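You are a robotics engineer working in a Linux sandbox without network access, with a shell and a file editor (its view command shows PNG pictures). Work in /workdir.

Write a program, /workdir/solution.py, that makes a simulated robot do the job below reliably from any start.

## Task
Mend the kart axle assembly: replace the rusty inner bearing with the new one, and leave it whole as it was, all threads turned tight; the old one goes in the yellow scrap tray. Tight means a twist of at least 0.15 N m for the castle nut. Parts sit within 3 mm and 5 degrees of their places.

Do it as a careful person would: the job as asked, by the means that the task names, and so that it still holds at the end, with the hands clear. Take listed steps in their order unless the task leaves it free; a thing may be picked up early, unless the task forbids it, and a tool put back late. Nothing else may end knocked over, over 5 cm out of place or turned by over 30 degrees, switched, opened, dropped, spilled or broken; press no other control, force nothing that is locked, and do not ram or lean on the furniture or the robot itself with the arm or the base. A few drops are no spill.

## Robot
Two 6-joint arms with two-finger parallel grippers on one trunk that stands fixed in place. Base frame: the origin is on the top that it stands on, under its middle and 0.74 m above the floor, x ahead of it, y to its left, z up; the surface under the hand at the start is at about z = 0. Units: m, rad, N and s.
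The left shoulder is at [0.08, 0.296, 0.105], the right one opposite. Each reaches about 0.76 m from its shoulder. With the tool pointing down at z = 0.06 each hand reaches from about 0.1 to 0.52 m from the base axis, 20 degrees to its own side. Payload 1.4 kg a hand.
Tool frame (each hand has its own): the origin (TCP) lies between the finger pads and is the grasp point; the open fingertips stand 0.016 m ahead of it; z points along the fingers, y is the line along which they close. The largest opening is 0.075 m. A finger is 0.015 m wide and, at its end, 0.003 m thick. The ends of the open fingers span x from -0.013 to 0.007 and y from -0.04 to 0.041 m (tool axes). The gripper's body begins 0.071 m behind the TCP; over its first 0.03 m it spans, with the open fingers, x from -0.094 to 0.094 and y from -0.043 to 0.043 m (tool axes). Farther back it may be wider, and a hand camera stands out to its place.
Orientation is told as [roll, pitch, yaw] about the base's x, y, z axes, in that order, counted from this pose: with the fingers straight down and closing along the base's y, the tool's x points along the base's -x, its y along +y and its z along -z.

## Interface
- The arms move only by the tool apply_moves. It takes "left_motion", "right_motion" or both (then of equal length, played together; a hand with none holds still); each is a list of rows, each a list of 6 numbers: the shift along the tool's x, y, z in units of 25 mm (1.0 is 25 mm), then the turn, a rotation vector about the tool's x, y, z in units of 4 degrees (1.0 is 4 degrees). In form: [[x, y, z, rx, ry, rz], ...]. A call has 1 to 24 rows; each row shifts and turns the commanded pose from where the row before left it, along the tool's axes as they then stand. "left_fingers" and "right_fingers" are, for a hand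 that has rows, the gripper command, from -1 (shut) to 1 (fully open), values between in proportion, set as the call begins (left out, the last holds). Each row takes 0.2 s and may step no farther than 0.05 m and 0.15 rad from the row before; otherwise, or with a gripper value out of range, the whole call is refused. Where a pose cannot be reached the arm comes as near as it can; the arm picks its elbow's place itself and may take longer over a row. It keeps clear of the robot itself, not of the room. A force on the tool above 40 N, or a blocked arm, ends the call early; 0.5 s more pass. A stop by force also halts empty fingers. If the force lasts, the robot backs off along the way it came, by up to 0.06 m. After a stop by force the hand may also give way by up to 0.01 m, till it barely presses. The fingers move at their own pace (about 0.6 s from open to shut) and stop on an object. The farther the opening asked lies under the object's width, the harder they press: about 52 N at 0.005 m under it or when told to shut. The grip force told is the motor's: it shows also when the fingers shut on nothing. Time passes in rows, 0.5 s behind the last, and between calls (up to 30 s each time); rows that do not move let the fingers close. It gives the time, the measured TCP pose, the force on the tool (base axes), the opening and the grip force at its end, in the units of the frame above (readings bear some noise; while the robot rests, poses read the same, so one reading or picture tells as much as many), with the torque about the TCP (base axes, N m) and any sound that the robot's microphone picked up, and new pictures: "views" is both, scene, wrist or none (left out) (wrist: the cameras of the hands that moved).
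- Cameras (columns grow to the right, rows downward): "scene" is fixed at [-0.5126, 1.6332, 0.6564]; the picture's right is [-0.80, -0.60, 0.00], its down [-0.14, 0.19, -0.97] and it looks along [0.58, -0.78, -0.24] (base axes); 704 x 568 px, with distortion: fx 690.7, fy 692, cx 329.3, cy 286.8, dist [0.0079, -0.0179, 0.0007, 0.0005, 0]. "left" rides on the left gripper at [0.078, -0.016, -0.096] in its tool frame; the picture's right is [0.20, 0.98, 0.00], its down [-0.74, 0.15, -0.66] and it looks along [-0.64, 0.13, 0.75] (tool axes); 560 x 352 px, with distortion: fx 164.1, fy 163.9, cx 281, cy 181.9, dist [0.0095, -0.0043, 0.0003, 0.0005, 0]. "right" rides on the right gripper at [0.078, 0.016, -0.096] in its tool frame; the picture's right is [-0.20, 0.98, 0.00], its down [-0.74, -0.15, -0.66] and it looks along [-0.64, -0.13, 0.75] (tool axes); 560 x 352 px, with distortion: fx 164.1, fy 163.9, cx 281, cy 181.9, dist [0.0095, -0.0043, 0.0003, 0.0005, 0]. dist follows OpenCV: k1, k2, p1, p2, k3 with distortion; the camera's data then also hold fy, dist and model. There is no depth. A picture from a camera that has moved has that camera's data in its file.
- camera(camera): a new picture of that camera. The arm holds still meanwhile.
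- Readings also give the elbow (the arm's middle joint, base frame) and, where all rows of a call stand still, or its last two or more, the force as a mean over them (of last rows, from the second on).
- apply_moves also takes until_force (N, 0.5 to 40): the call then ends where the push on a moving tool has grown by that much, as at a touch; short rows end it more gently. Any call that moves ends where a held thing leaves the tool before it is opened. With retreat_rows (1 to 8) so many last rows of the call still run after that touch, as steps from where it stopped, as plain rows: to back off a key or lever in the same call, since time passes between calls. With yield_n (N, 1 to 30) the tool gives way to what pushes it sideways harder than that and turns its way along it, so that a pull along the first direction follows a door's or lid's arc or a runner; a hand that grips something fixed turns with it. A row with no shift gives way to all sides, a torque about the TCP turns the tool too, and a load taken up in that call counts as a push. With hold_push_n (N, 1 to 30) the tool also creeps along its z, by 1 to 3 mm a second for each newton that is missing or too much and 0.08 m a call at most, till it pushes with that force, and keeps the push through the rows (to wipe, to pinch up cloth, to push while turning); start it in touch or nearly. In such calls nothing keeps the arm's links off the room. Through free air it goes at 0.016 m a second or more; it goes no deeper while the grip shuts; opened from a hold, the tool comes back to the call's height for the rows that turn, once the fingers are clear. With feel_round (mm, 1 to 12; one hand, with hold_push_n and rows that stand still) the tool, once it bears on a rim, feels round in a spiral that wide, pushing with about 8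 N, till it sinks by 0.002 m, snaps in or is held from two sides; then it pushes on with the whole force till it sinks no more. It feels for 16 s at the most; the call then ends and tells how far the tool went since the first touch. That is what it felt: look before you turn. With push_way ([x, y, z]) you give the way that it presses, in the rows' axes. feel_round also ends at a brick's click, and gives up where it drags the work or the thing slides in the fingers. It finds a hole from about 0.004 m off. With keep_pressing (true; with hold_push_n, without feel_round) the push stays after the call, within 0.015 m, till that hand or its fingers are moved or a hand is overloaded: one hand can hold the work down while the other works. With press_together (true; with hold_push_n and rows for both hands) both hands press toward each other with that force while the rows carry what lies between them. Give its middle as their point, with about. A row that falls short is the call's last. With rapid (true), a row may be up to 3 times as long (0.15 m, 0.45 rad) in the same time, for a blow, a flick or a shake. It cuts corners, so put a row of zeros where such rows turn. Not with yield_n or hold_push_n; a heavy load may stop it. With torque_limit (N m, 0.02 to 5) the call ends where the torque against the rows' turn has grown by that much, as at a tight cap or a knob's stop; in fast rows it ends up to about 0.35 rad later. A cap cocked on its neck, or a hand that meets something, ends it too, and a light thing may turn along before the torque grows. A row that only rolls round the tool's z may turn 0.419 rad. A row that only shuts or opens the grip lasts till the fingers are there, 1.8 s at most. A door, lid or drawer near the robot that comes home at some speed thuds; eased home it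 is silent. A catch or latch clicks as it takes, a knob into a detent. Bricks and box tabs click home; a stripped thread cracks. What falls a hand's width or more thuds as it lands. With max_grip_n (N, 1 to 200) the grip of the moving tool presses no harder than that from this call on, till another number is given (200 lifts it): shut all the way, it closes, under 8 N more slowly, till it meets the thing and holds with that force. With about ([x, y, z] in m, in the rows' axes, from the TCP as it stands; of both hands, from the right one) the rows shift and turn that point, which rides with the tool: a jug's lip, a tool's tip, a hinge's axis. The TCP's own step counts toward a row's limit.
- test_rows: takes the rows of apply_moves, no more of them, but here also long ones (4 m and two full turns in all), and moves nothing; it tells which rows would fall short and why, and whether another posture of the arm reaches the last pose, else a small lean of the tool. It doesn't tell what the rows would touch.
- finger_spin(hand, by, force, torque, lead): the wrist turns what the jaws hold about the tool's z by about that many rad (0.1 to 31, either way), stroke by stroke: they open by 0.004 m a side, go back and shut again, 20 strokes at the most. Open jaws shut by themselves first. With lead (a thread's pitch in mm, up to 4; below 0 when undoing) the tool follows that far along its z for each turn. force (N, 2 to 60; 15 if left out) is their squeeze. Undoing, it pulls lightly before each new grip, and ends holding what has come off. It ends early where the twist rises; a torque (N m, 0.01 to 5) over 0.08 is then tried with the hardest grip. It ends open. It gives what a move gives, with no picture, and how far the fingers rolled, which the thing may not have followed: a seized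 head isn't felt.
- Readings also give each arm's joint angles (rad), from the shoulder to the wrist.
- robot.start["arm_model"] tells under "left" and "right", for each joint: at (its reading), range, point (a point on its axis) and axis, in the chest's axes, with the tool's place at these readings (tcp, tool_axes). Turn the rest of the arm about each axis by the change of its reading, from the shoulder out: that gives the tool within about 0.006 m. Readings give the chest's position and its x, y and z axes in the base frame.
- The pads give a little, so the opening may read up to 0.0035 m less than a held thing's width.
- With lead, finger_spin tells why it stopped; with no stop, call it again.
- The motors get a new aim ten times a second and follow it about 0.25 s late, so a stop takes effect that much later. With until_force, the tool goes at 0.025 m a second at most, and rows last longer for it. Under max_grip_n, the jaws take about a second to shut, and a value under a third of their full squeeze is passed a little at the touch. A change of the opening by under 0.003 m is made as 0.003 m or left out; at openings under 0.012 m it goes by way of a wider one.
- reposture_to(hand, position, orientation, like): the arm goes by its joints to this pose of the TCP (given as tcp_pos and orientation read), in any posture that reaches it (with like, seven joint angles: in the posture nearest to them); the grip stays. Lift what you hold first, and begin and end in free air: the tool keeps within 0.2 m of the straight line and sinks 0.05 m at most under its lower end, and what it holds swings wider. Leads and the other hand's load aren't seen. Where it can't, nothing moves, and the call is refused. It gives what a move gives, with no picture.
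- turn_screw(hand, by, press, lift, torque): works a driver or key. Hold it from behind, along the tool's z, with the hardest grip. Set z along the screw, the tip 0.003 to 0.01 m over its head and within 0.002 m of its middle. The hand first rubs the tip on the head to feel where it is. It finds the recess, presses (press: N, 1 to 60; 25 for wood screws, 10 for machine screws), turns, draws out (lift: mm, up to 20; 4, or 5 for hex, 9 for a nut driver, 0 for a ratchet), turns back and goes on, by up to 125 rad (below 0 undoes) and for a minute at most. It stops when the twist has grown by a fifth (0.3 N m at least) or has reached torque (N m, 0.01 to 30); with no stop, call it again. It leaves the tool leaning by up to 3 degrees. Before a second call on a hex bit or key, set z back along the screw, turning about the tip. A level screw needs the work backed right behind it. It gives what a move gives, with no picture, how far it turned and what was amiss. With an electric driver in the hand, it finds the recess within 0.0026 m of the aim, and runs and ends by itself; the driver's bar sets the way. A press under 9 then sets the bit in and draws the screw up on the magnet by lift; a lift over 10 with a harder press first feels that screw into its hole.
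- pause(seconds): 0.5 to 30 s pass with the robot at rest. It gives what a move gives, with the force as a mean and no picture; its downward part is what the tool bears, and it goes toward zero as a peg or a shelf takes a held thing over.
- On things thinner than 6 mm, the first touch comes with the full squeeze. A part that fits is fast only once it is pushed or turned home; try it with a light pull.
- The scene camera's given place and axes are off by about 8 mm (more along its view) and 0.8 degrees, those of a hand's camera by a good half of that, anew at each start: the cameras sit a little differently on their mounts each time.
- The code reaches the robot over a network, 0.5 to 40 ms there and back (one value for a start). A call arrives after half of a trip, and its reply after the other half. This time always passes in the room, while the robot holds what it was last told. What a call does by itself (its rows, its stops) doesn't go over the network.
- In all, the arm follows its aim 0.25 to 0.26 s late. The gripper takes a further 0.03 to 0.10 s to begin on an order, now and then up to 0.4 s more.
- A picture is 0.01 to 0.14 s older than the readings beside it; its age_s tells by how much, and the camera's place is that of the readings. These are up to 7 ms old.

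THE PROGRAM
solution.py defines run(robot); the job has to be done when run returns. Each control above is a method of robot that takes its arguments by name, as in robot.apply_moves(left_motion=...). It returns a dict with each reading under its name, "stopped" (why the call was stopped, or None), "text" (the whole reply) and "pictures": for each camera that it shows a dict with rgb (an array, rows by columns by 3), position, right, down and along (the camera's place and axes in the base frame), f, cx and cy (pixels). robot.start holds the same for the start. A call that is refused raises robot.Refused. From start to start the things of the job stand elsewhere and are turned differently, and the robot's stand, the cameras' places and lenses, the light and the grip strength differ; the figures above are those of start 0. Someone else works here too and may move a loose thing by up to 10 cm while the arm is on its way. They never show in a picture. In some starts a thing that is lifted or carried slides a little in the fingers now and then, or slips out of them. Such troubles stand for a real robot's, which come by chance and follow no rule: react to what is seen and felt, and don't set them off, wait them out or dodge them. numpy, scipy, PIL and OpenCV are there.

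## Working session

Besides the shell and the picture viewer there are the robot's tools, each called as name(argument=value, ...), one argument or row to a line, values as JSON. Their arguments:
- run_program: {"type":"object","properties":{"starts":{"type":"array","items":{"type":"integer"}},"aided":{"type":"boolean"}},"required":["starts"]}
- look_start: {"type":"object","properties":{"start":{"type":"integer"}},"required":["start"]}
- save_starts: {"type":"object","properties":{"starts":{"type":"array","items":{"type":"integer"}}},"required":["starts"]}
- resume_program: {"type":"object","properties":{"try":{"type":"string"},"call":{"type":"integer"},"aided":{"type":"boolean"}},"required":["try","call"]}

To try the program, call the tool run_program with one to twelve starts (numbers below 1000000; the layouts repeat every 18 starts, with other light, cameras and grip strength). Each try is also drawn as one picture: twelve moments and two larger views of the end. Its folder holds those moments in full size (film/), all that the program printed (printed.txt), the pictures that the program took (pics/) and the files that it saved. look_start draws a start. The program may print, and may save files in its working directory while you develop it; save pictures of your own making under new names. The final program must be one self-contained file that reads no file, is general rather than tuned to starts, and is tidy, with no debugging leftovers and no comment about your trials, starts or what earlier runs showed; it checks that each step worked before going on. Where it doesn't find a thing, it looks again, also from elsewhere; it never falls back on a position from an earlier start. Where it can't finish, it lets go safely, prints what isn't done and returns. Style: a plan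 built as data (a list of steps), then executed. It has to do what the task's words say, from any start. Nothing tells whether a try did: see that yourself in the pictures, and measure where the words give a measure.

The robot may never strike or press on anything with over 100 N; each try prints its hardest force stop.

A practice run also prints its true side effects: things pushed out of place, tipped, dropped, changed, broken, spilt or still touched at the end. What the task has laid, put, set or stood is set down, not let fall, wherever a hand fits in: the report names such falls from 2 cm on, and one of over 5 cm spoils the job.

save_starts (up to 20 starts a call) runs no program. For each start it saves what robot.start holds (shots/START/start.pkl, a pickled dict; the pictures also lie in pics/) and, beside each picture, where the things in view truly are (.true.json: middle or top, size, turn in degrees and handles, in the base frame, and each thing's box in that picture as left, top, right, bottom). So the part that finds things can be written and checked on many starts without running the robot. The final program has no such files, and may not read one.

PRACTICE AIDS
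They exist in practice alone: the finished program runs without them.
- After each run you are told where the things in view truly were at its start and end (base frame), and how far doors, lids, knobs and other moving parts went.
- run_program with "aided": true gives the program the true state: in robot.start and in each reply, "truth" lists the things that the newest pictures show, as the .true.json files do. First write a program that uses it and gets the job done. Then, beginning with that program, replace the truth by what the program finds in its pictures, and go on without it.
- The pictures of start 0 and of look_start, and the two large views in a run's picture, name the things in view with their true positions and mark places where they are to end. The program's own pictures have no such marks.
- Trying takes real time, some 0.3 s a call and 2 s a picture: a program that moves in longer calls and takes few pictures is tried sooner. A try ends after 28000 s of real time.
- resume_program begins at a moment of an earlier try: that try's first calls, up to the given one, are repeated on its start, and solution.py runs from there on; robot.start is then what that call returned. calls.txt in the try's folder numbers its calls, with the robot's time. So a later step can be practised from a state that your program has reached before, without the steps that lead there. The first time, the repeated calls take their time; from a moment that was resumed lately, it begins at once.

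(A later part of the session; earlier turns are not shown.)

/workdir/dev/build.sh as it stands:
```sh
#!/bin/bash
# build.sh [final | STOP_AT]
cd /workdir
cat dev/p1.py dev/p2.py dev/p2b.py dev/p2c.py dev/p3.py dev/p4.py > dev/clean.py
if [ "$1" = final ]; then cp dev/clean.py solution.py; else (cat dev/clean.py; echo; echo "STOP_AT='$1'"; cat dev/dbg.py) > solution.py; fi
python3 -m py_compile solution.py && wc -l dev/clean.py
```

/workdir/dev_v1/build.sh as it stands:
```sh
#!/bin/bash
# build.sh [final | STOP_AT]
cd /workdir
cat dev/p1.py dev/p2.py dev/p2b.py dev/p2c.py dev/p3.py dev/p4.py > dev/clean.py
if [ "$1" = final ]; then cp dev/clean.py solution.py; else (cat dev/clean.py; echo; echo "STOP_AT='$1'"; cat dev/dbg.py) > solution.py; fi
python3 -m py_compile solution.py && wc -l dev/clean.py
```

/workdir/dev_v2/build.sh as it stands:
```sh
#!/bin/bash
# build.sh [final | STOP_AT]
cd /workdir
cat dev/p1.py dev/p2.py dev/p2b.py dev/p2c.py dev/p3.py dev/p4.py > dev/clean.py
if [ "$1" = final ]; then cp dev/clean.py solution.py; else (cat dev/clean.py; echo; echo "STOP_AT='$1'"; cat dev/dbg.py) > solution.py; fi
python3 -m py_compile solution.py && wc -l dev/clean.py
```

View /workdir/runs/038_start112/film.png

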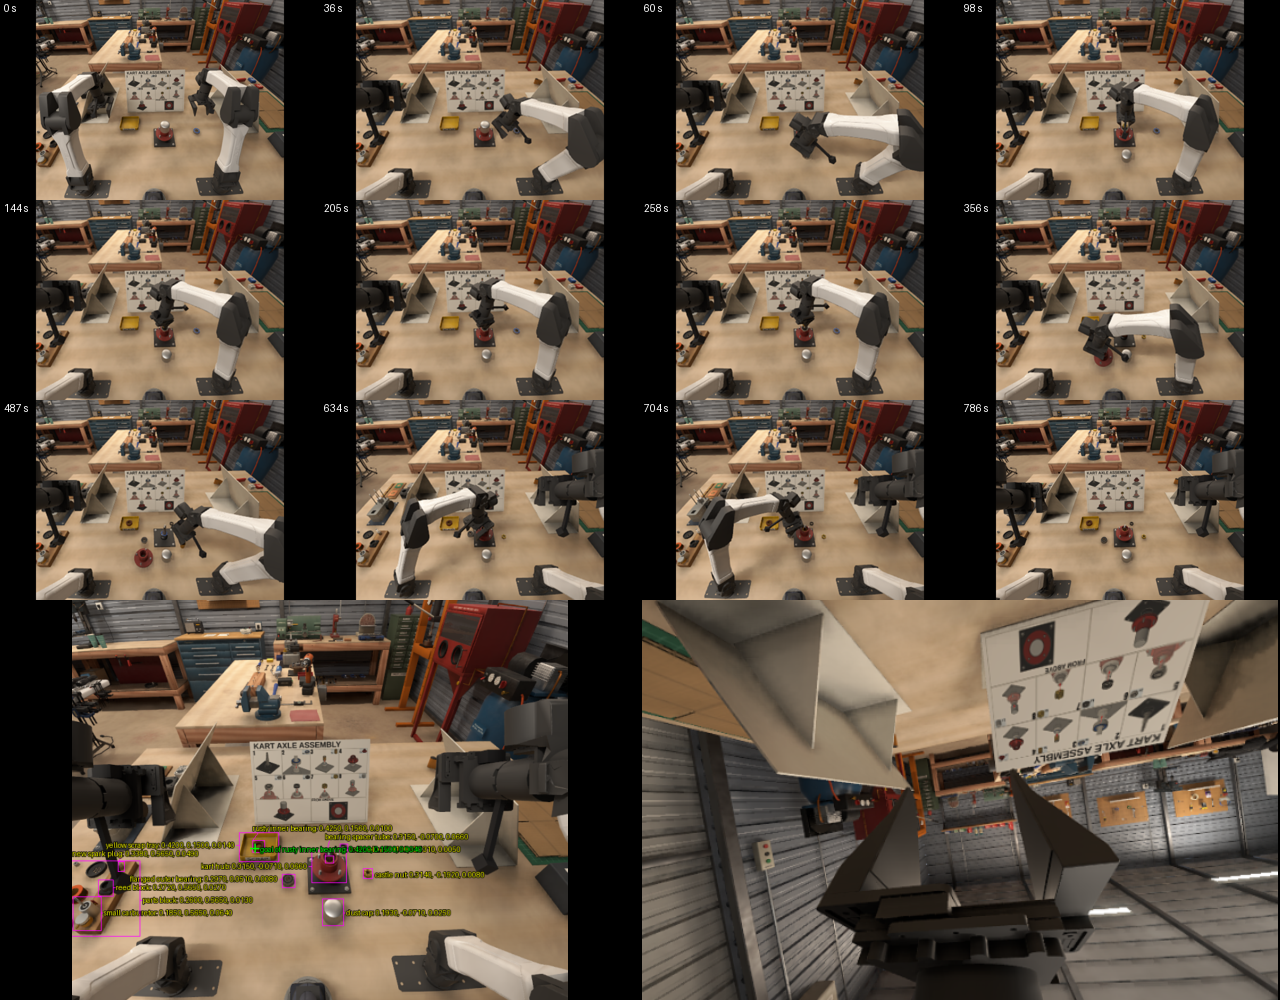

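```bash
cd /workdir; ls runs/038_start112 runs/038_start112/pics | tail -60; tail -90 runs/038_start112/calls.txt | cut -c1-200; cat tmp/v.py
```

```text
398_right.json
398_right.png
401_right.json
401_right.png
446_right.json
446_right.png
449_right.json
449_right.png
493_right.json
493_right.png
495_right.json
495_right.png
515_right.json
515_right.png
518_right.json
518_right.png
528_right.json
528_right.png
535_left.json
535_left.png
537_left.json
537_left.png
539_left.json
539_left.png
541_left.json
541_left.png
543_left.json
543_left.png
545_left.json
545_left.png
547_left.json
547_left.png
549_left.json
549_left.png
552_left.json
552_left.png
554_left.json
554_left.png
557_left.json
557_left.png
570_left.json
570_left.png
573_left.json
573_left.png
595_left.json
595_left.png
598_left.json
598_left.png
600_left.json
600_left.png
603_left.json
603_left.png
616_left.json
616_left.png
620_left.json
620_left.png
670_left.json
670_left.png
673_left.json
673_left.png
546 677.1 s test_rows
547 679.9 s apply_moves
548 679.9 s camera
549 683.0 s apply_moves
550 683.0 s camera
551 684.0 s test_rows
552 686.7 s apply_moves
553 686.8 s camera
554 688.4 s apply_moves
555 689.1 s apply_moves
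556 690.1 s apply_moves
557 691.0 s apply_moves
558 691.8 s apply_moves
559 692.5 s apply_moves
560 693.3 s apply_moves
561 694.0 s apply_moves
562 695.4 s apply_moves
563 696.3 s apply_moves
564 697.5 s apply_moves
565 700.2 s apply_moves
566 700.2 s camera
567 701.4 s test_rows
568 704.0 s apply_moves
569 704.0 s camera
570 705.7 s apply_moves
571 706.4 s apply_moves
572 707.1 s apply_moves
573 707.9 s apply_moves
574 708.8 s apply_moves
575 709.7 s apply_moves
576 710.4 s apply_moves
577 711.1 s apply_moves
578 711.9 s apply_moves
579 712.6 s apply_moves
580 714.0 s apply_moves
581 715.2 s apply_moves
582 719.0 s apply_moves
583 719.9 s apply_moves
584 720.6 s apply_moves
585 721.4 s apply_moves
586 722.1 s apply_moves
587 722.8 s apply_moves
588 723.5 s apply_moves
589 724.5 s apply_moves
590 725.4 s apply_moves
591 726.3 s apply_moves
592 727.2 s apply_moves
593 728.1 s apply_moves
594 729.1 s apply_moves
595 730.0 s apply_moves
596 730.9 s apply_moves
597 731.8 s apply_moves
598 732.6 s apply_moves
599 738.0 s apply_moves
600 743.5 s apply_moves
601 748.9 s apply_moves
602 749.6 s apply_moves
603 751.8 s apply_moves
604 752.5 s apply_moves
605 752.9 s test_rows
606 756.1 s apply_moves
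607 757.0 s apply_moves
608 757.8 s apply_moves
609 758.5 s apply_moves
610 759.4 s apply_moves
611 760.3 s apply_moves
612 761.3 s apply_moves
613 762.2 s apply_moves
614 763.1 s apply_moves
615 763.8 s apply_moves
616 764.8 s apply_moves
617 766.1 s apply_moves
618 766.1 s camera
619 766.5 s test_rows
620 767.7 s apply_moves
621 767.7 s camera
622 769.3 s apply_moves
623 770.0 s apply_moves
624 770.8 s apply_moves
625 771.7 s apply_moves
626 772.6 s apply_moves
627 773.3 s apply_moves
628 774.0 s apply_moves
629 774.8 s apply_moves
630 775.5 s apply_moves
631 776.4 s apply_moves
632 777.3 s apply_moves
633 778.5 s apply_moves
634 781.9 s apply_moves
635 786.2 s apply_moves
import sys; exec(open('tmp/lib.py').read())
ims=[]
for a in sys.argv[1:]:
    run,n=a.split(':'); v=shot(run,int(n)); im=bgr(v); cv2.putText(im,a+' '+v.tag[-30:],(3,14),0,0.45,(0,255,255),1); ims.append(im)
tile(ims,2)
```

```bash
cd /workdir && python3 - <<'E'
import cv2, numpy as np, glob
fs=sorted(glob.glob('runs/038_start112/pics/*_*.png'), key=lambda f:int(f.split('/')[-1].split('_')[0]))
print([f.split('/')[-1] for f in fs])
sel=fs[-16:]
ims=[]
for f in sel:
    im=cv2.imread(f); cv2.putText(im,f.split('/')[-1],(3,14),0,0.5,(0,255,255),1); ims.append(im)
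for k in (0,8):
    cv2.imwrite(f'tmp/s{k}.png', np.vstack([np.hstack(ims[k+i:k+i+2]) for i in range(0,8,2)]))
E
cat dev/dbg.py; sed -n 480,546p runs/038_start112/calls.txt | tr '\n' ';'
```

```text
['000_scene.png', '000_left.png', '000_right.png', '007_right.png', '010_left.png', '017_right.png', '019_right.png', '022_right.png', '024_right.png', '026_right.png', '029_right.png', '031_right.png', '034_right.png', '036_right.png', '039_right.png', '043_right.png', '070_right.png', '073_right.png', '200_right.png', '202_right.png', '231_right.png', '233_right.png', '258_right.png', '260_right.png', '291_right.png', '293_right.png', '322_right.png', '325_right.png', '340_right.png', '353_right.png', '357_right.png', '398_right.png', '401_right.png', '446_right.png', '449_right.png', '493_right.png', '495_right.png', '515_right.png', '518_right.png', '528_right.png', '535_left.png', '537_left.png', '539_left.png', '541_left.png', '543_left.png', '545_left.png', '547_left.png', '549_left.png', '552_left.png', '554_left.png', '557_left.png', '570_left.png', '573_left.png', '595_left.png', '598_left.png', '600_left.png', '603_left.png', '616_left.png', '620_left.png', '670_left.png', '673_left.png']


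import pickle, time as _time, functools, traceback
np.set_printoptions(suppress=True, linewidth=200)
def mm(v): return np.round(np.asarray(v)*1000,1)
def dg(v): return np.round(np.degrees(v),1)
_LOGF=open('trace.txt','w'); _N=[0]; SHOTS=[]; _STACK=[]; _T=[0.0]; _JOB=[None]
def note(*a): print('#',*a,file=_LOGF,flush=True)
def _show(a):
    if isinstance(a,Part): return a.name
    if isinstance(a,Hand): return a.side
    if isinstance(a,Pose): return f'P{mm(a.p)}{dg(attitude(a))}'
    if isinstance(a,np.ndarray): return str(mm(a)) if a.size<=3 else f'arr{mm(a.mean(0))}'
    if isinstance(a,(float,np.floating)): return str(round(float(a),4))
    if isinstance(a,tuple): return '('+','.join(map(_show,a))+')'
    if isinstance(a,list): return f'list{len(a)}'
    if isinstance(a,View): return f'view{getattr(a,"n","")}'
    if isinstance(a,dict): return ''.join(h.side[0] for h in a)
    if callable(a): return ''
    return str(a)
_call=Hand.call
def _traced(self, control, **a):
    r=_call(self, control, **a); _N[0]+=1; _T[0]=r.get('time',0)
    if control!='camera':
        e=self.read_pose().minus(self.command); p=self.pose()
        extra=[l for l in r['text'].split('\n') if not l.startswith(('left_','right_','time','chest','head','truth','pictures','stops so far')) and 'joints allow' not in l]
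        print(_N[0],self.side[0],r['time'],'at',mm(p.p),dg(attitude(p)),'lag',mm(e[:3]),dg(e[3:]),'F',self.reading('force'),'Tz',self.reading('ft_torque')[2],'w',round(self.width*1000,1),'rows',len(a.get(self.side+'_motion',[])),' | '.join(extra)[:300],file=_LOGF,flush=True)
    else: print(_N[0],self.side[0],'picture',file=_LOGF,flush=True)
    return r
Hand.call=_traced
_picture=Hand.picture
def _kept(self):
    v=_picture(self); v.truth=self.reply.get('truth'); v.n=_N[0]
    b=_JOB[0].bench if _JOB[0] else None
    v.rec=dict(n=v.n,side=self.side,rgb=v.image.astype(np.uint8),K=v.K,dist=v.dist,p=v.pose.p,R=v.pose.R,truth=v.truth,blocked=np.packbits(v.blocked),width=self.width,tag='/'.join(_STACK),drums=b and b.drums(),lying=b and {k.name:x for k,x in b.lying.items()})
    SHOTS.append(v.rec); return v
Hand.picture=_kept
_place=Hand.place
def _placed(self,view):
    _place(self,view)
    if hasattr(view,'rec'): view.rec.update(p=view.pose.p,R=view.pose.R)
Hand.place=_placed
def _wrap(owner,name,stack=False):
    f=owner[name] if isinstance(owner,dict) else getattr(owner,name)
    @functools.wraps(f)
    def g(*a,**k):
        args=' '.join(_show(x) for x in (a if isinstance(owner,dict) else a[1:]))
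        if stack: _STACK.append(f'{name} {args}'[:32].strip()); note('>'*len(_STACK),name,args)
        try: r=f(*a,**k)
        except Exception as e:
            note('!!',name,args,repr(e)); raise
        finally:
            if stack: _STACK.pop()
        if not stack or r is not None: note('  =',name,args,'->',_show(r))
        return r
    if isinstance(owner,dict): owner[name]=g
    else: setattr(owner,name,g)
for _n in 'calibrate locate locate_tray pick_up lift close_on set_down park take_off unscrew screw_on recover rest leave_on_axle align'.split(): _wrap(Job,_n,True)
for _n in 'choose_grip free_spot tighten nut_is_loose'.split(): _wrap(Job,_n)
for _n in 'lower is_allowed feel_round'.split(): _wrap(Hand,_n)
_fs=fit_stand
def fit_stand(view,*a):
    r=_fs(view,*a); note('  stand share',round(r[0],2)); return r
_fse=fit_seat
def fit_seat(*a):
    r=_fse(*a); note('  seat share',round(r[0],2)); return r
_fp=find_part
def find_part(view,part,covers,solids,hint,postures):
    r=_fp(view,part,covers,solids,hint,postures); post=r and max(postures,key=lambda p:p.R[:,2]@r[1])
    note('  find',part.name,'view',view.n,'hint',_show(hint),'->',_show(r and r[0]),'' if r is None else str(round(float(agreement(view,part,post.shifted(r[0]),np.zeros((1,3)),0.04,covers)[0]),2))+('' if r[1][2]>0.5 else 'side%d'%math.degrees(bearing(r[1])))); return r
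_ft=find_tray
def find_tray(view,covers):
    r=_ft(view,covers); note('  tray view',view.n,round(r[0],2),_show(r[1])); return r
def _extra(job,tag):
    _STACK.append(tag); v=job.hand.picture(); _STACK.pop(); h=job.hand
    v.rec.update(tool=(h.pose().p,h.pose().R),offset=h.load and h.load.offset,held=h.load and h.load.part.name)
_soa=shows_on_axle
def shows_on_axle(view,part,seat):
    pose,s=fit_part(view,part,Pose(seat),0.002,FLAT,[] if part in (NUT,CAP) else [(0,0,0.006,OLD.seat,AXLE_TIP)]); note('* on%.2f'%(s+colour_share(view,part,pose))); return _soa(view,part,seat)
_fst=find_studs
def find_studs(*a):
    r=_fst(*a); note('* studs%.1f'%math.degrees(r)); return r
_of=Job.offer
def _of2(self,seat,yaw,*a):
    self.travel(self.hand.load.tool(UP*(self.bench.top()+0.018),yaw)); _extra(self,'held'); return _of(self,seat,yaw,*a)
Job.offer=_of2
_attempt=attempt
def attempt(job,robot,action,*arguments):
    _JOB[0]=job; name=' '.join([action.__name__]+[_show(a) for a in arguments]); note('=====',name)
    if STOP_AT and name.startswith(STOP_AT): raise KeyboardInterrupt
    def logged(job,*a):
        try: action(job,*a)
        except Exception as e:
            print(f'[{_T[0]:.0f}s #{_N[0]}] {name}: {e!r}'); note('!!!!',name,repr(e)); raise
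    return _attempt(job,robot,logged,*arguments)
_run=run
def run(robot):
    try: _run(robot)
    except KeyboardInterrupt: pass
    except Exception: print(traceback.format_exc()[-1200:])
    finally:
        print(f'end {_T[0]:.0f}s calls {_N[0]} cpu {_time.process_time():.0f}',[ (h.side[0],h.calibrated) for h in _JOB[0].hands])
        pickle.dump(dict(shots=SHOTS,bare=_JOB[0].bench.bare),open('shots.pkl','wb'))
480 597.5 s apply_moves;481 597.5 s camera;482 601.1 s apply_moves;483 605.6 s apply_moves;484 610.2 s apply_moves;485 613.5 s apply_moves;486 614.2 s apply_moves;487 614.2 s camera;488 615.3 s apply_moves;489 615.3 s camera;490 616.3 s apply_moves;491 616.3 s camera;492 617.2 s apply_moves;493 617.5 s camera;494 619.4 s apply_moves;495 619.4 s camera;496 622.8 s apply_moves;497 622.8 s camera;498 627.9 s apply_moves;499 627.9 s camera;500 631.1 s apply_moves;501 631.1 s camera;502 633.7 s apply_moves;503 633.7 s camera;504 636.2 s apply_moves;505 636.2 s camera;506 637.1 s test_rows;507 639.9 s apply_moves;508 639.9 s camera;509 641.4 s apply_moves;510 642.2 s apply_moves;511 643.1 s apply_moves;512 644.0 s apply_moves;513 644.7 s apply_moves;514 645.5 s apply_moves;515 646.2 s apply_moves;516 646.9 s apply_moves;517 647.8 s apply_moves;518 648.8 s apply_moves;519 649.9 s apply_moves;520 652.6 s apply_moves;521 652.6 s camera;522 653.6 s test_rows;523 656.4 s apply_moves;524 656.4 s camera;525 658.0 s apply_moves;526 658.7 s apply_moves;527 659.5 s apply_moves;528 660.2 s apply_moves;529 660.9 s apply_moves;530 661.7 s apply_moves;531 662.5 s apply_moves;532 663.2 s apply_moves;533 663.9 s apply_moves;534 665.0 s apply_moves;535 666.0 s apply_moves;536 666.9 s apply_moves;537 667.6 s apply_moves;538 668.4 s apply_moves;539 669.1 s apply_moves;540 669.8 s apply_moves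;541 671.2 s apply_moves;542 672.1 s apply_moves;543 673.3 s apply_moves;544 676.0 s apply_moves;545 676.0 s camera;546 677.1 s test_rows;
```

View /workdir/tmp/s8.png

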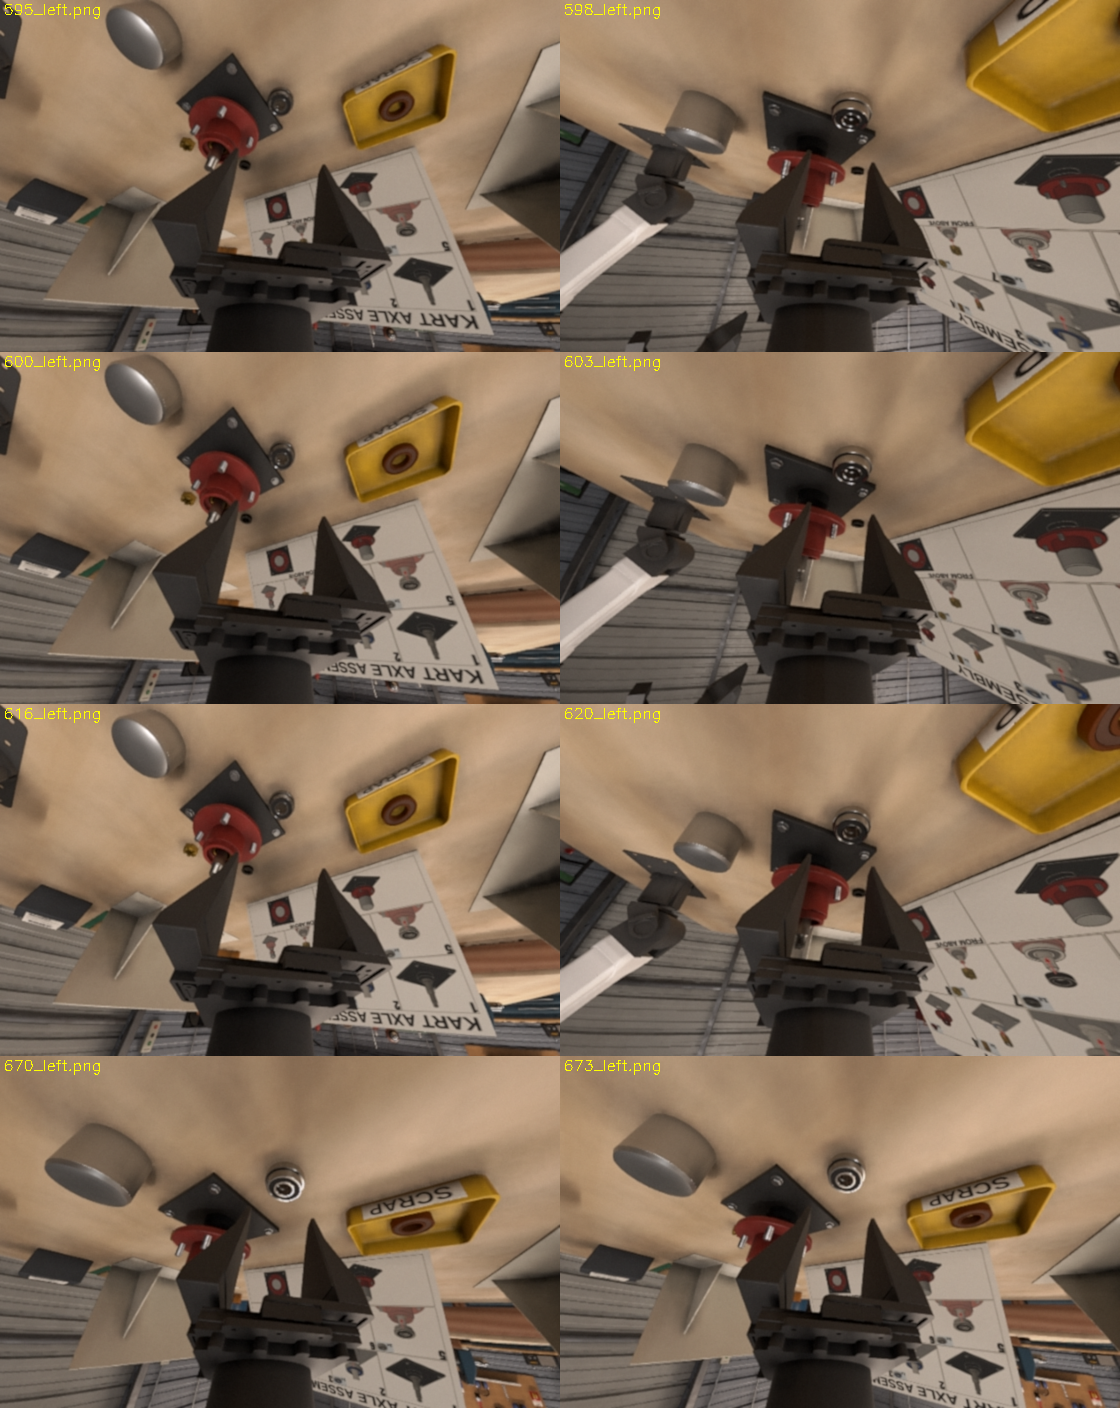

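View /workdir/tmp/s0.png

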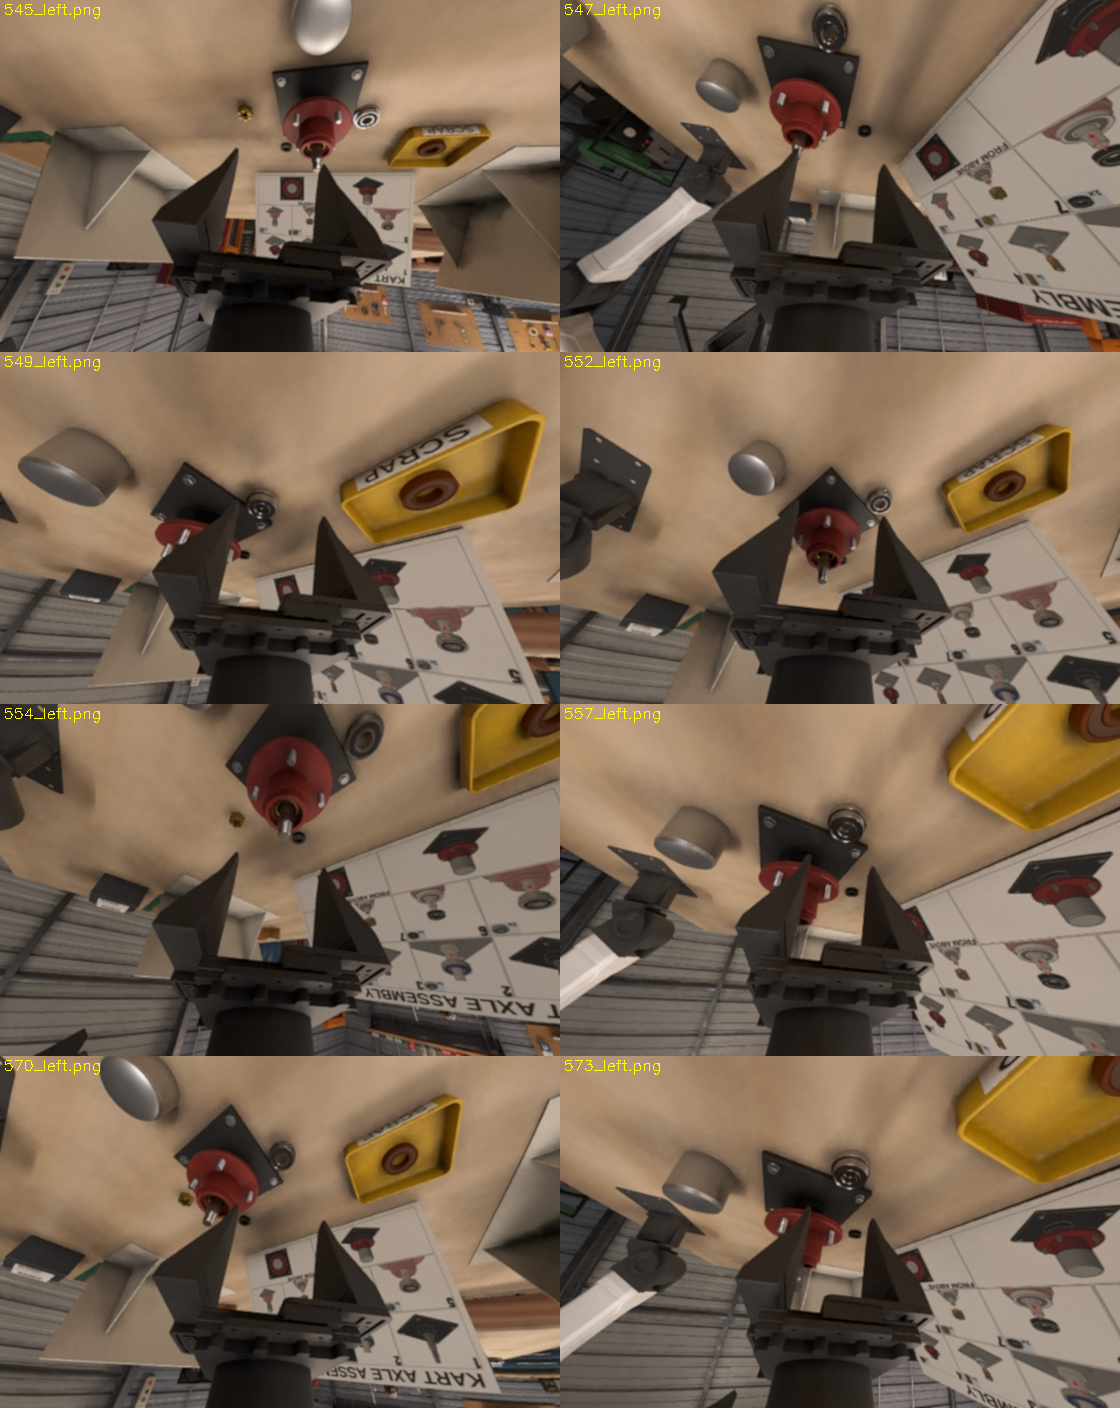

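```bash
cd /workdir && python3 - <<'E'
import cv2, numpy as np, glob
sel=['258_right','260_right','446_right','449_right','493_right','515_right','518_right','528_right']
ims=[]
for f in sel:
    im=cv2.imread(f'runs/038_start112/pics/{f}.png'); cv2.putText(im,f,(3,14),0,0.5,(0,255,255),1); ims.append(im)
cv2.imwrite('tmp/s.png', np.vstack([np.hstack(ims[i:i+2]) for i in range(0,8,2)]))
E
dev/build.sh ""; cat tmp/summ.py
```

```text
1732 dev/clean.py
import sys,re
for run in sys.argv[1:]:
    print('---',run); cur=None; t=0; n=0; items=[]; t0=0; n0=0
    def flush():
        if cur: print(f'{cur[:22]:22s} #{n0:<4d}{t-t0:4.0f}s',' '.join(items)[:330])
    for l in open(f'runs/{run}/trace.txt'):
        if l.startswith('# ====='): flush(); cur=l[8:].strip(); items=[]; t0=t; n0=n
        elif l[0]!='#':
            w=l.split(); n=int(w[0])
            if w[2]!='picture': t=float(w[2])
            if 'snap' in l: items.append('SNAP')
            if 'thud' in l: items.append('THUD')
            if 'reach' in l: items.append(f'REACH#{n}')
            if 'stopped' in l: items.append(f'STOP#{n}')
        elif '= lower' in l: items.append('L%.1f'%(float(l.split('->')[1])*1000))
        elif '!!!!' in l: items.append(f'!!#{n}'+l.split('(',1)[1].strip()[:45])
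        elif 'stand share' in l: items.append('s'+l.split()[-1])
        elif l.startswith('#   find'):
            m=re.search(r'hint (None|\[.*?\]) -> (None|\[.*?\]) *(\S*)',l); 
            if m[2]=='None': items.append('f-')
            else:
                p=[float(x) for x in m[2][1:-1].split()]
                if m[1]=='None': items.append(f'f({p[0]:.0f},{p[1]:.0f}){m[3]}')
                else: h=[float(x) for x in m[1][1:-1].split()]; items.append(f'f({p[0]-h[0]:+.1f},{p[1]-h[1]:+.1f}){m[3]}')
        elif '= free_spot' in l: items.append('spot'+re.sub(r' +',' ',l.split('->')[1].strip()))
        elif '= feel_round' in l: items.append('R'+l.split()[-1][0])
        elif '= tighten' in l: items.append('T'+l.split()[-1][0])
        elif '= nut_is_loose' in l: items.append('N'+l.split()[-1][0])
        elif 'tray view' in l and 'find_ass' not in cur: items.append('tray'+' '.join(l.split()[4:7]))
        elif l.startswith('# *'): items.append(l[3:].strip())
    flush()
```

View /workdir/tmp/s.png

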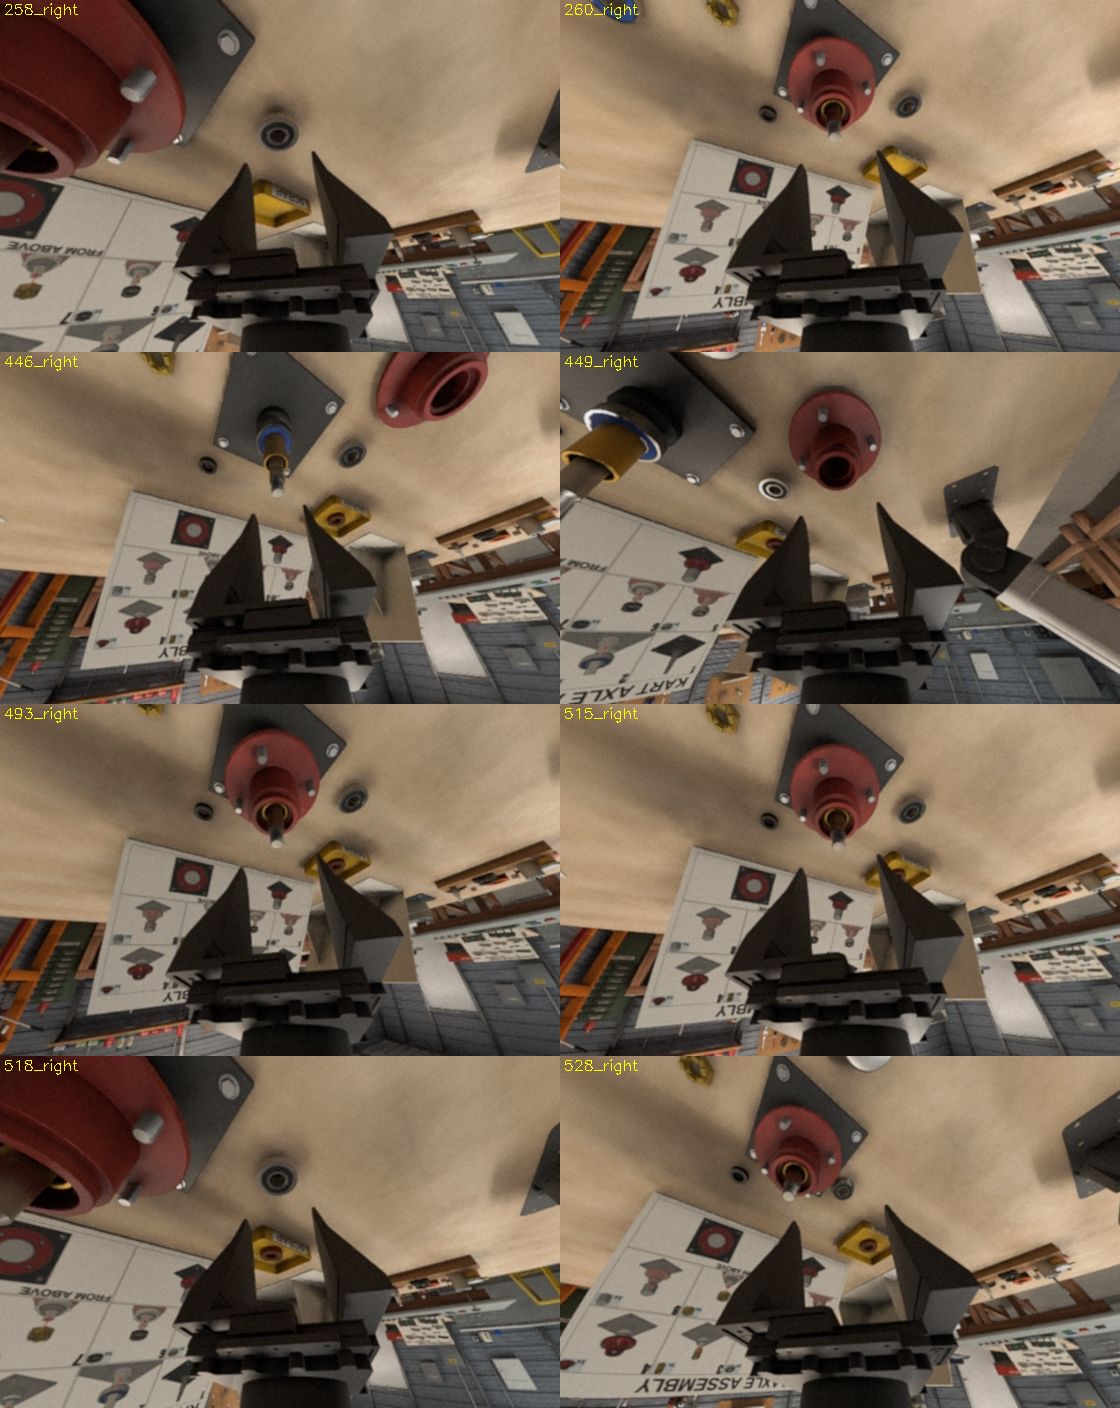

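```bash
cd /workdir && python3 - <<'E'
import cv2, numpy as np
sel=[('518_right',278,122),('557_left',287,120),('598_left',291,112),('620_left',291,122),('670_left',285,128),('673_left',286,120)]
ims=[]
for f,u,v in sel:
    im=cv2.imread(f'runs/038_start112/pics/{f}.png')[v-35:v+35,u-35:u+35]
    im=cv2.resize(im,None,fx=5,fy=5,interpolation=cv2.INTER_CUBIC); cv2.putText(im,f,(3,14),0,0.5,(0,255,255),1); ims.append(im)
cv2.imwrite('tmp/s.png', np.vstack([np.hstack(ims[i:i+3]) for i in (0,3)]))
E
sed -n 466,481p runs/038_start112/calls.txt | tr '\n' ';'; head -3 runs/038_start112/calls.txt
```

```text
466 580.8 s apply_moves;467 582.0 s apply_moves;468 582.0 s camera;469 582.3 s test_rows;470 585.3 s apply_moves;471 585.3 s camera;472 586.9 s apply_moves;473 587.6 s apply_moves;474 588.5 s apply_moves;475 589.4 s apply_moves;476 590.9 s apply_moves;477 592.0 s apply_moves;478 595.0 s apply_moves;479 595.9 s apply_moves;480 597.5 s apply_moves;481 597.5 s camera;1 1.1 s apply_moves
2 2.7 s apply_moves
3 3.8 s apply_moves
```

View /workdir/tmp/s.png

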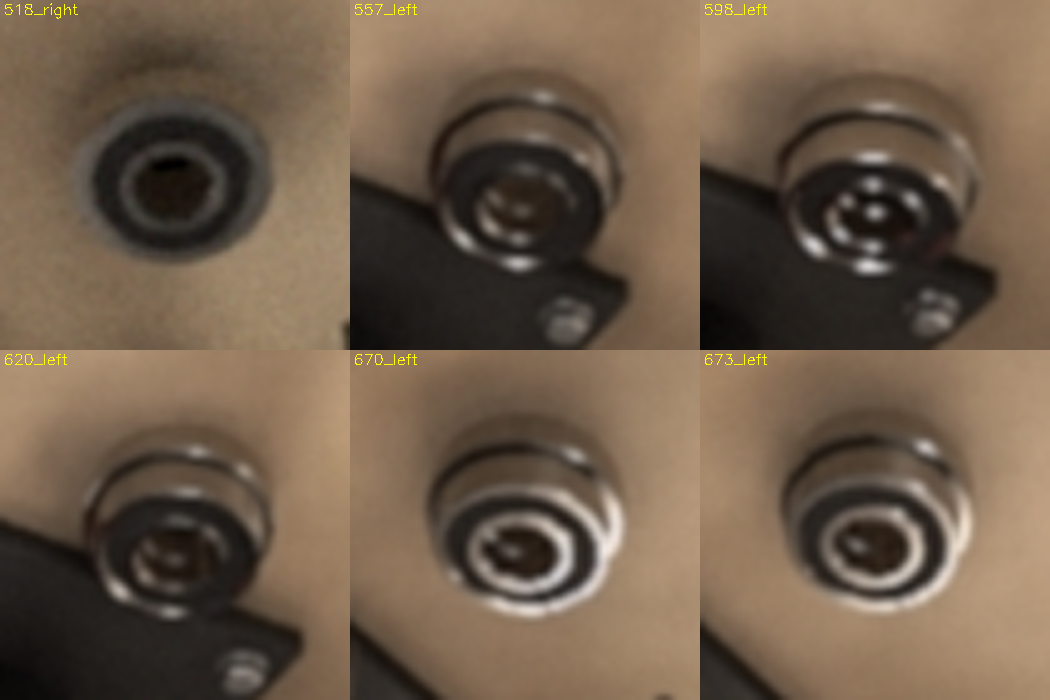

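run_program(
  starts=[112,120],
  aided=true,
)

```text
start 112: the program ran to its end; ended at 950 s after 737 calls; force stops 0; side effects: none; picture: runs/039_start112/film.png
truly, at the start (base frame, m): new bearing middle [0.351, -0.28, 0.006], turned -118.0 degrees; kart hub middle [0.315, -0.07, 0.066], turned -90.0 degrees; dust cap middle [0.315, -0.07, 0.11], turned -90.0 degrees; yellow scrap tray top [0.42, 0.15, 0.004], turned -90.0 degrees; yellow scrap tray middle [0.42, 0.15, 0.014], turned -90.0 degrees; motor leaflet middle [0.647, 0.4, 0.133], turned 179.0 degrees; new spark plug middle [0.338, 0.565, 0.049], turned 180.0 degrees; reed block middle [0.272, 0.565, 0.027], turned 180.0 degrees; parts block middle [0.26, 0.565, 0.013], turned 180.0 degrees; carton leaflet middle [0.54, -0.571, 0.133], turned 0.0 degrees; small carburetor middle [0.185, 0.565, 0.064], turned 180.0 degrees; kart axle leaflet middle [0.625, -0.028, 0.133], turned -90.0 degrees; filter dish middle [0.35, 0.665, 0.006], turned 180.0 degrees; pleated filter middle [0.26, 0.665, 0.014], turned 180.0 degrees; filter cover middle [0.17, 0.655, 0.005], turned 180.0 degrees
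truly, at the end (base frame, m): kart hub middle [0.316, -0.07, 0.066], turned -91.0 degrees; dust cap middle [0.316, -0.07, 0.11], turned -92.0 degrees; rusty inner bearing middle [0.424, 0.153, 0.01], turned -80.0 degrees; yellow scrap tray top [0.42, 0.15, 0.004], turned -90.0 degrees; small carburetor middle [0.185, 0.565, 0.064], turned 180.0 degrees; yellow scrap tray middle [0.42, 0.15, 0.014], turned -90.0 degrees; new spark plug middle [0.338, 0.565, 0.049], turned 180.0 degrees; reed block middle [0.272, 0.565, 0.027], turned 180.0 degrees; parts block middle [0.26, 0.565, 0.013], turned 180.0 degrees
end 950s calls 721 cpu 43 [('r', True), ('l', False)]

start 120: the program ran to its end; ended at 929 s after 707 calls; force stops 0; side effects: none; picture: runs/039_start120/film.png
truly, at the start (base frame, m): new bearing middle [0.349, 0.128, 0.006], turned -52.0 degrees; kart hub middle [0.215, 0.03, 0.066], turned -90.0 degrees; dust cap middle [0.215, 0.03, 0.11], turned -90.0 degrees; yellow scrap tray top [0.32, 0.25, 0.004], turned -90.0 degrees; yellow scrap tray middle [0.32, 0.25, 0.014], turned -90.0 degrees; carton leaflet middle [0.44, -0.471, 0.133], turned 0.0 degrees; kart axle leaflet middle [0.535, 0.13, 0.133], turned -82.0 degrees; motor leaflet middle [0.54, 0.491, 0.133], turned 180.0 degrees; new spark plug middle [0.238, 0.665, 0.049], turned 180.0 degrees; reed block middle [0.172, 0.665, 0.027], turned 180.0 degrees
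truly, at the end (base frame, m): kart hub middle [0.215, 0.03, 0.066], turned -90.0 degrees; dust cap middle [0.215, 0.03, 0.11], turned -89.0 degrees; rusty inner bearing middle [0.324, 0.251, 0.01], turned -36.0 degrees; yellow scrap tray middle [0.32, 0.25, 0.014], turned -90.0 degrees; carton leaflet middle [0.44, -0.471, 0.133], turned 0.0 degrees; kart axle leaflet middle [0.535, 0.13, 0.133], turned -82.0 degrees; motor leaflet middle [0.54, 0.491, 0.133], turned 180.0 degrees
[393s #268] set_aside spacer: Lost('the spacer is lost or out of reach')
end 929s calls 691 cpu 47 [('l', True), ('r', False)]
```

```bash
cd /workdir; cat tmp/slips.py; python3 tmp/slips.py 2>&1 | cut -c1-260 | tail -60; cat dev/x3.py; cat dev/x2.py
```

```text
import glob,re,os,pickle
exec(open('tmp/lib.py').read())
for r in sorted(glob.glob('runs/*')):
    if not os.path.exists(r+'/trace.txt'): continue
    L=open(r+'/trace.txt').read().split('\n'); step=None
    for i,l in enumerate(L):
        if l.startswith('# ====='): step=l[8:]
        if 'held thing left' in l and l[0]!='#' and step:
            n=int(l.split()[0]); m=re.search(r'at (\[.*?\])',l); row=re.search(r'rows (\d+) stopped in row (\d+)',l)
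            land=''
            try:
                run=r[5:]; vs=load(run); part=next(p for k,p in PARTS.items() if k in step)
                for v in vs:
                    if v.n>n and part in truths(v):
                        p,t=truths(v)[part]; land=f"{np.round(p*1000)} r={np.linalg.norm(p[:2])*1000:.0f} tilt {t['tilt']}"; break
                CACHE.clear()
            except Exception as e: land=repr(e)[:30]
            print(r[5:],step,'#',n,m and m[1],row and f'{row[2]}/{row[1]}','->',land)
018_start2 mount new bearing # 398 [ 151.2 -265.9   63. ] 4/20 -> 
019_start15 mount outer bearing # 495 [ 0.9 94.4 89.9] 4/14 -> [ -7. 124.   0.] r=124 tilt 0
022_start11 set_aside hub # 373 [ -2.3   1.3 154.4] 10/16 -> [ 0.  0. 38.] r=0 tilt 0
022_start16 set_aside hub # 220 [ -1.7  -0.7 140.1] 8/16 -> [ 0.  1. 38.] r=1 tilt 0
022_start23 mount hub # 412 [ -43.7 -123.4  111.9] 4/14 -> [ -64. -148.    0.] r=161 tilt 0
025_start40 set_aside hub # 314 [ -1.8  -1.5 155.9] 11/16 -> [-1.  0. 38.] r=1 tilt 0
025_start43 scrap rusty bearing # 395 [ -3.8  -2.6 148.6] 15/17 -> [ 0.  0. 36.] r=0 tilt 0
025_start43 scrap rusty bearing # 412 [ -3.6  -1.3 116.8] 10/16 -> [ 0.  0. 36.] r=0 tilt 0
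026_start49 mount hub # 502 [-85.2 136.9  86.2] 9/12 -> [-91. 130.   0.] r=159 tilt 0
026_start50 mount new bearing # 315 [  33.2 -165.7   39.3] 1/17 -> [  31. -171.    0.] r=174 tilt 0
026_start51 set_aside hub # 246 [ -0.5   1.1 148. ] 10/16 -> [ 0.  0. 38.] r=0 tilt 0
026_start53 mount spacer # 444 [-43.9  80.5 102.8] 4/12 -> [-78.  75.  -5.] r=108 tilt 90
030_start55 set_aside spacer # 249 [ -2.5  -1.9 153.7] 12/15 -> [ 0.  0. 48.] r=0 tilt 0
030_start58 mount hub # 516 [-71.   76.5 130.8] 6/15 -> [-115.   82.    0.] r=141 tilt 0
030_start59 scrap rusty bearing # 300 [ -4.4   2.5 162.5] 17/17 -> [ 0.  0. 36.] r=0 tilt 0
035_start77 scrap rusty bearing # 297 [-3.4  2.9 98.8] 8/16 -> [ 0.  0. 36.] r=0 tilt 0
036_start92 scrap rusty bearing # 298 [ -3.5   2.3 133.6] 13/16 -> [ 0.  0. 36.] r=0 tilt 0
037_start107 mount spacer # 445 [ 48.3  26.7 162.1] 7/12 -> [36. -5.  4.] r=36 tilt 90
037_start111 mount new bearing # 321 [-55.1 123.5  43. ] 1/19 -> [-58. 122.   0.] r=135 tilt 0
039_start120 set_aside spacer # 267 [-97.7 -58.5  86.7] 11/11 -> [-77. -51.   0.] r=92 tilt 0

# forced drops: each listed (part, where) is let go once, after a lift of 30..45 mm, in the middle of the motion
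import random
_rng=random.Random(); _pending=set(DROPS); _from={}
_take=Hand.take
def _take2(self,part,point):
    _take(self,part,point); self.drop=None
    key=(part.name,'axle' if np.hypot(*point[:2])<0.01 else 'table')
    if key in _pending and not (part is NUT and key[1]=='axle' and _JOB[0].bench.undone<THREAD-0.002): self.drop=(key,self.read_pose().p[2]+_rng.uniform(*LIFT.get(key,(0.03,0.045))))
Hand.take=_take2
_pr=Hand.play_rows
def _pr2(self,rows,opening=None,**o):
    if self.load and getattr(self,'drop',None) and opening is None and self.load.part not in _JOB[0].bench.mounted:
        key,z=self.drop; pose=self.command; zs=[]
        for r in rows[::-1]:
            zs.append(pose.p[2]); pose=pose*Pose(np.array(r[:3])*0.025,spin(np.radians(np.array(r[3:])*4))).inverse()
        zs=zs[::-1]; k=next((i for i,a in enumerate(zs) if a>z),None)
        if k is not None:
            _pending.discard(key); self.drop=None; w=self.width; load=self.load
            if k: _pr(self,rows[:k],**o)
            self.call('apply_moves',**{self.side+'_motion':rows[k:k+3],self.side+'_fingers':min(1,2*(w+0.006)/OPEN-1)})
            self.call('apply_moves',**{self.side+'_motion':[[0.0]*6]*4})
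            v=self.picture(); t=[t for t in v.truth or [] if t['name'].split()[-1]==load.part.name.split()[-1] or load.part.name.split()[0] in t['name']]
            print('DROP',key,f'#{_N[0]}',mm(self.load_place()),[(x['name'][:12],x['centre'],x.get('tilt')) for x in t if 'centre' in x and 'leaflet' not in x['name'] and load.part.name.split()[0] in x['name']])
            self.command=self.read_pose()
            return _pr(self,[[0.0]*6],0.0)
    return _pr(self,rows,opening,**o)
Hand.play_rows=_pr2

def experiment(job):
    for hand in job.hands:
        job.hand=hand; job.stand_at(LOOKOUTS[0]); job.stand_at(REST)
    import re
    texts={}
    def test(hand,*poses):
        reads=[hand.command]+list(poses)
        steps=[a.inverse()*b for a,b in zip(reads,reads[1:])]
        rows=[np.r_[s.p/0.025,np.degrees(turn_of(s.R))/4].tolist() for s in steps]
        t=hand.robot.test_rows(**{f"{hand.side}_motion":rows})["text"]
        k=re.sub(r'[-\d.]+','#',t)[:260]
        texts.setdefault(k,(len(texts),t)); return '.' if 'fall short' not in t else str(texts[k][0])
    hand=job.hands[0]; job.hand=hand; job.stand_at(LOOKOUTS[0])
    for r in (0.10,0.13,0.155,0.18,0.20):
        for lean in (-0.3,0.0,0.15,0.3,0.5):
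            out=''
            for turn in (-1.5,-0.9,-0.45,0,0.45,0.9,1.5):
                p=hand.foot()+r*heading(1.41); pose=grasp(p,0.001,1.41+turn,lean)
                out+=test(hand,pose.shifted(UP*0.06),pose)+('' if hand.reaches(pose,pose.shifted(UP*0.06)) else 'x')+' '
            print('R',r,lean,out)
    job.stand_at(REST)
    hand=job.hands[1]; job.hand=hand; job.stand_at(LOOKOUTS[2])
    for lean in (0.3,0.5,0.7):
        out=''
        p=np.array([0.085,-0.147,0])
        for turn in (-1.5,-0.9,-0.45,0,0.45,0.9,1.5):
            pose=grasp(p,0.001,hand.radial(p)+turn,lean)
            out+=test(hand,pose.shifted(UP*0.06),pose)+('' if hand.reaches(pose,pose.shifted(UP*0.06)) else 'x')+' '
        print('L',lean,out)
    for k,(i,t) in texts.items(): print(i,t[:420])
PLAN[1]=("x",experiment); del PLAN[2:]
```

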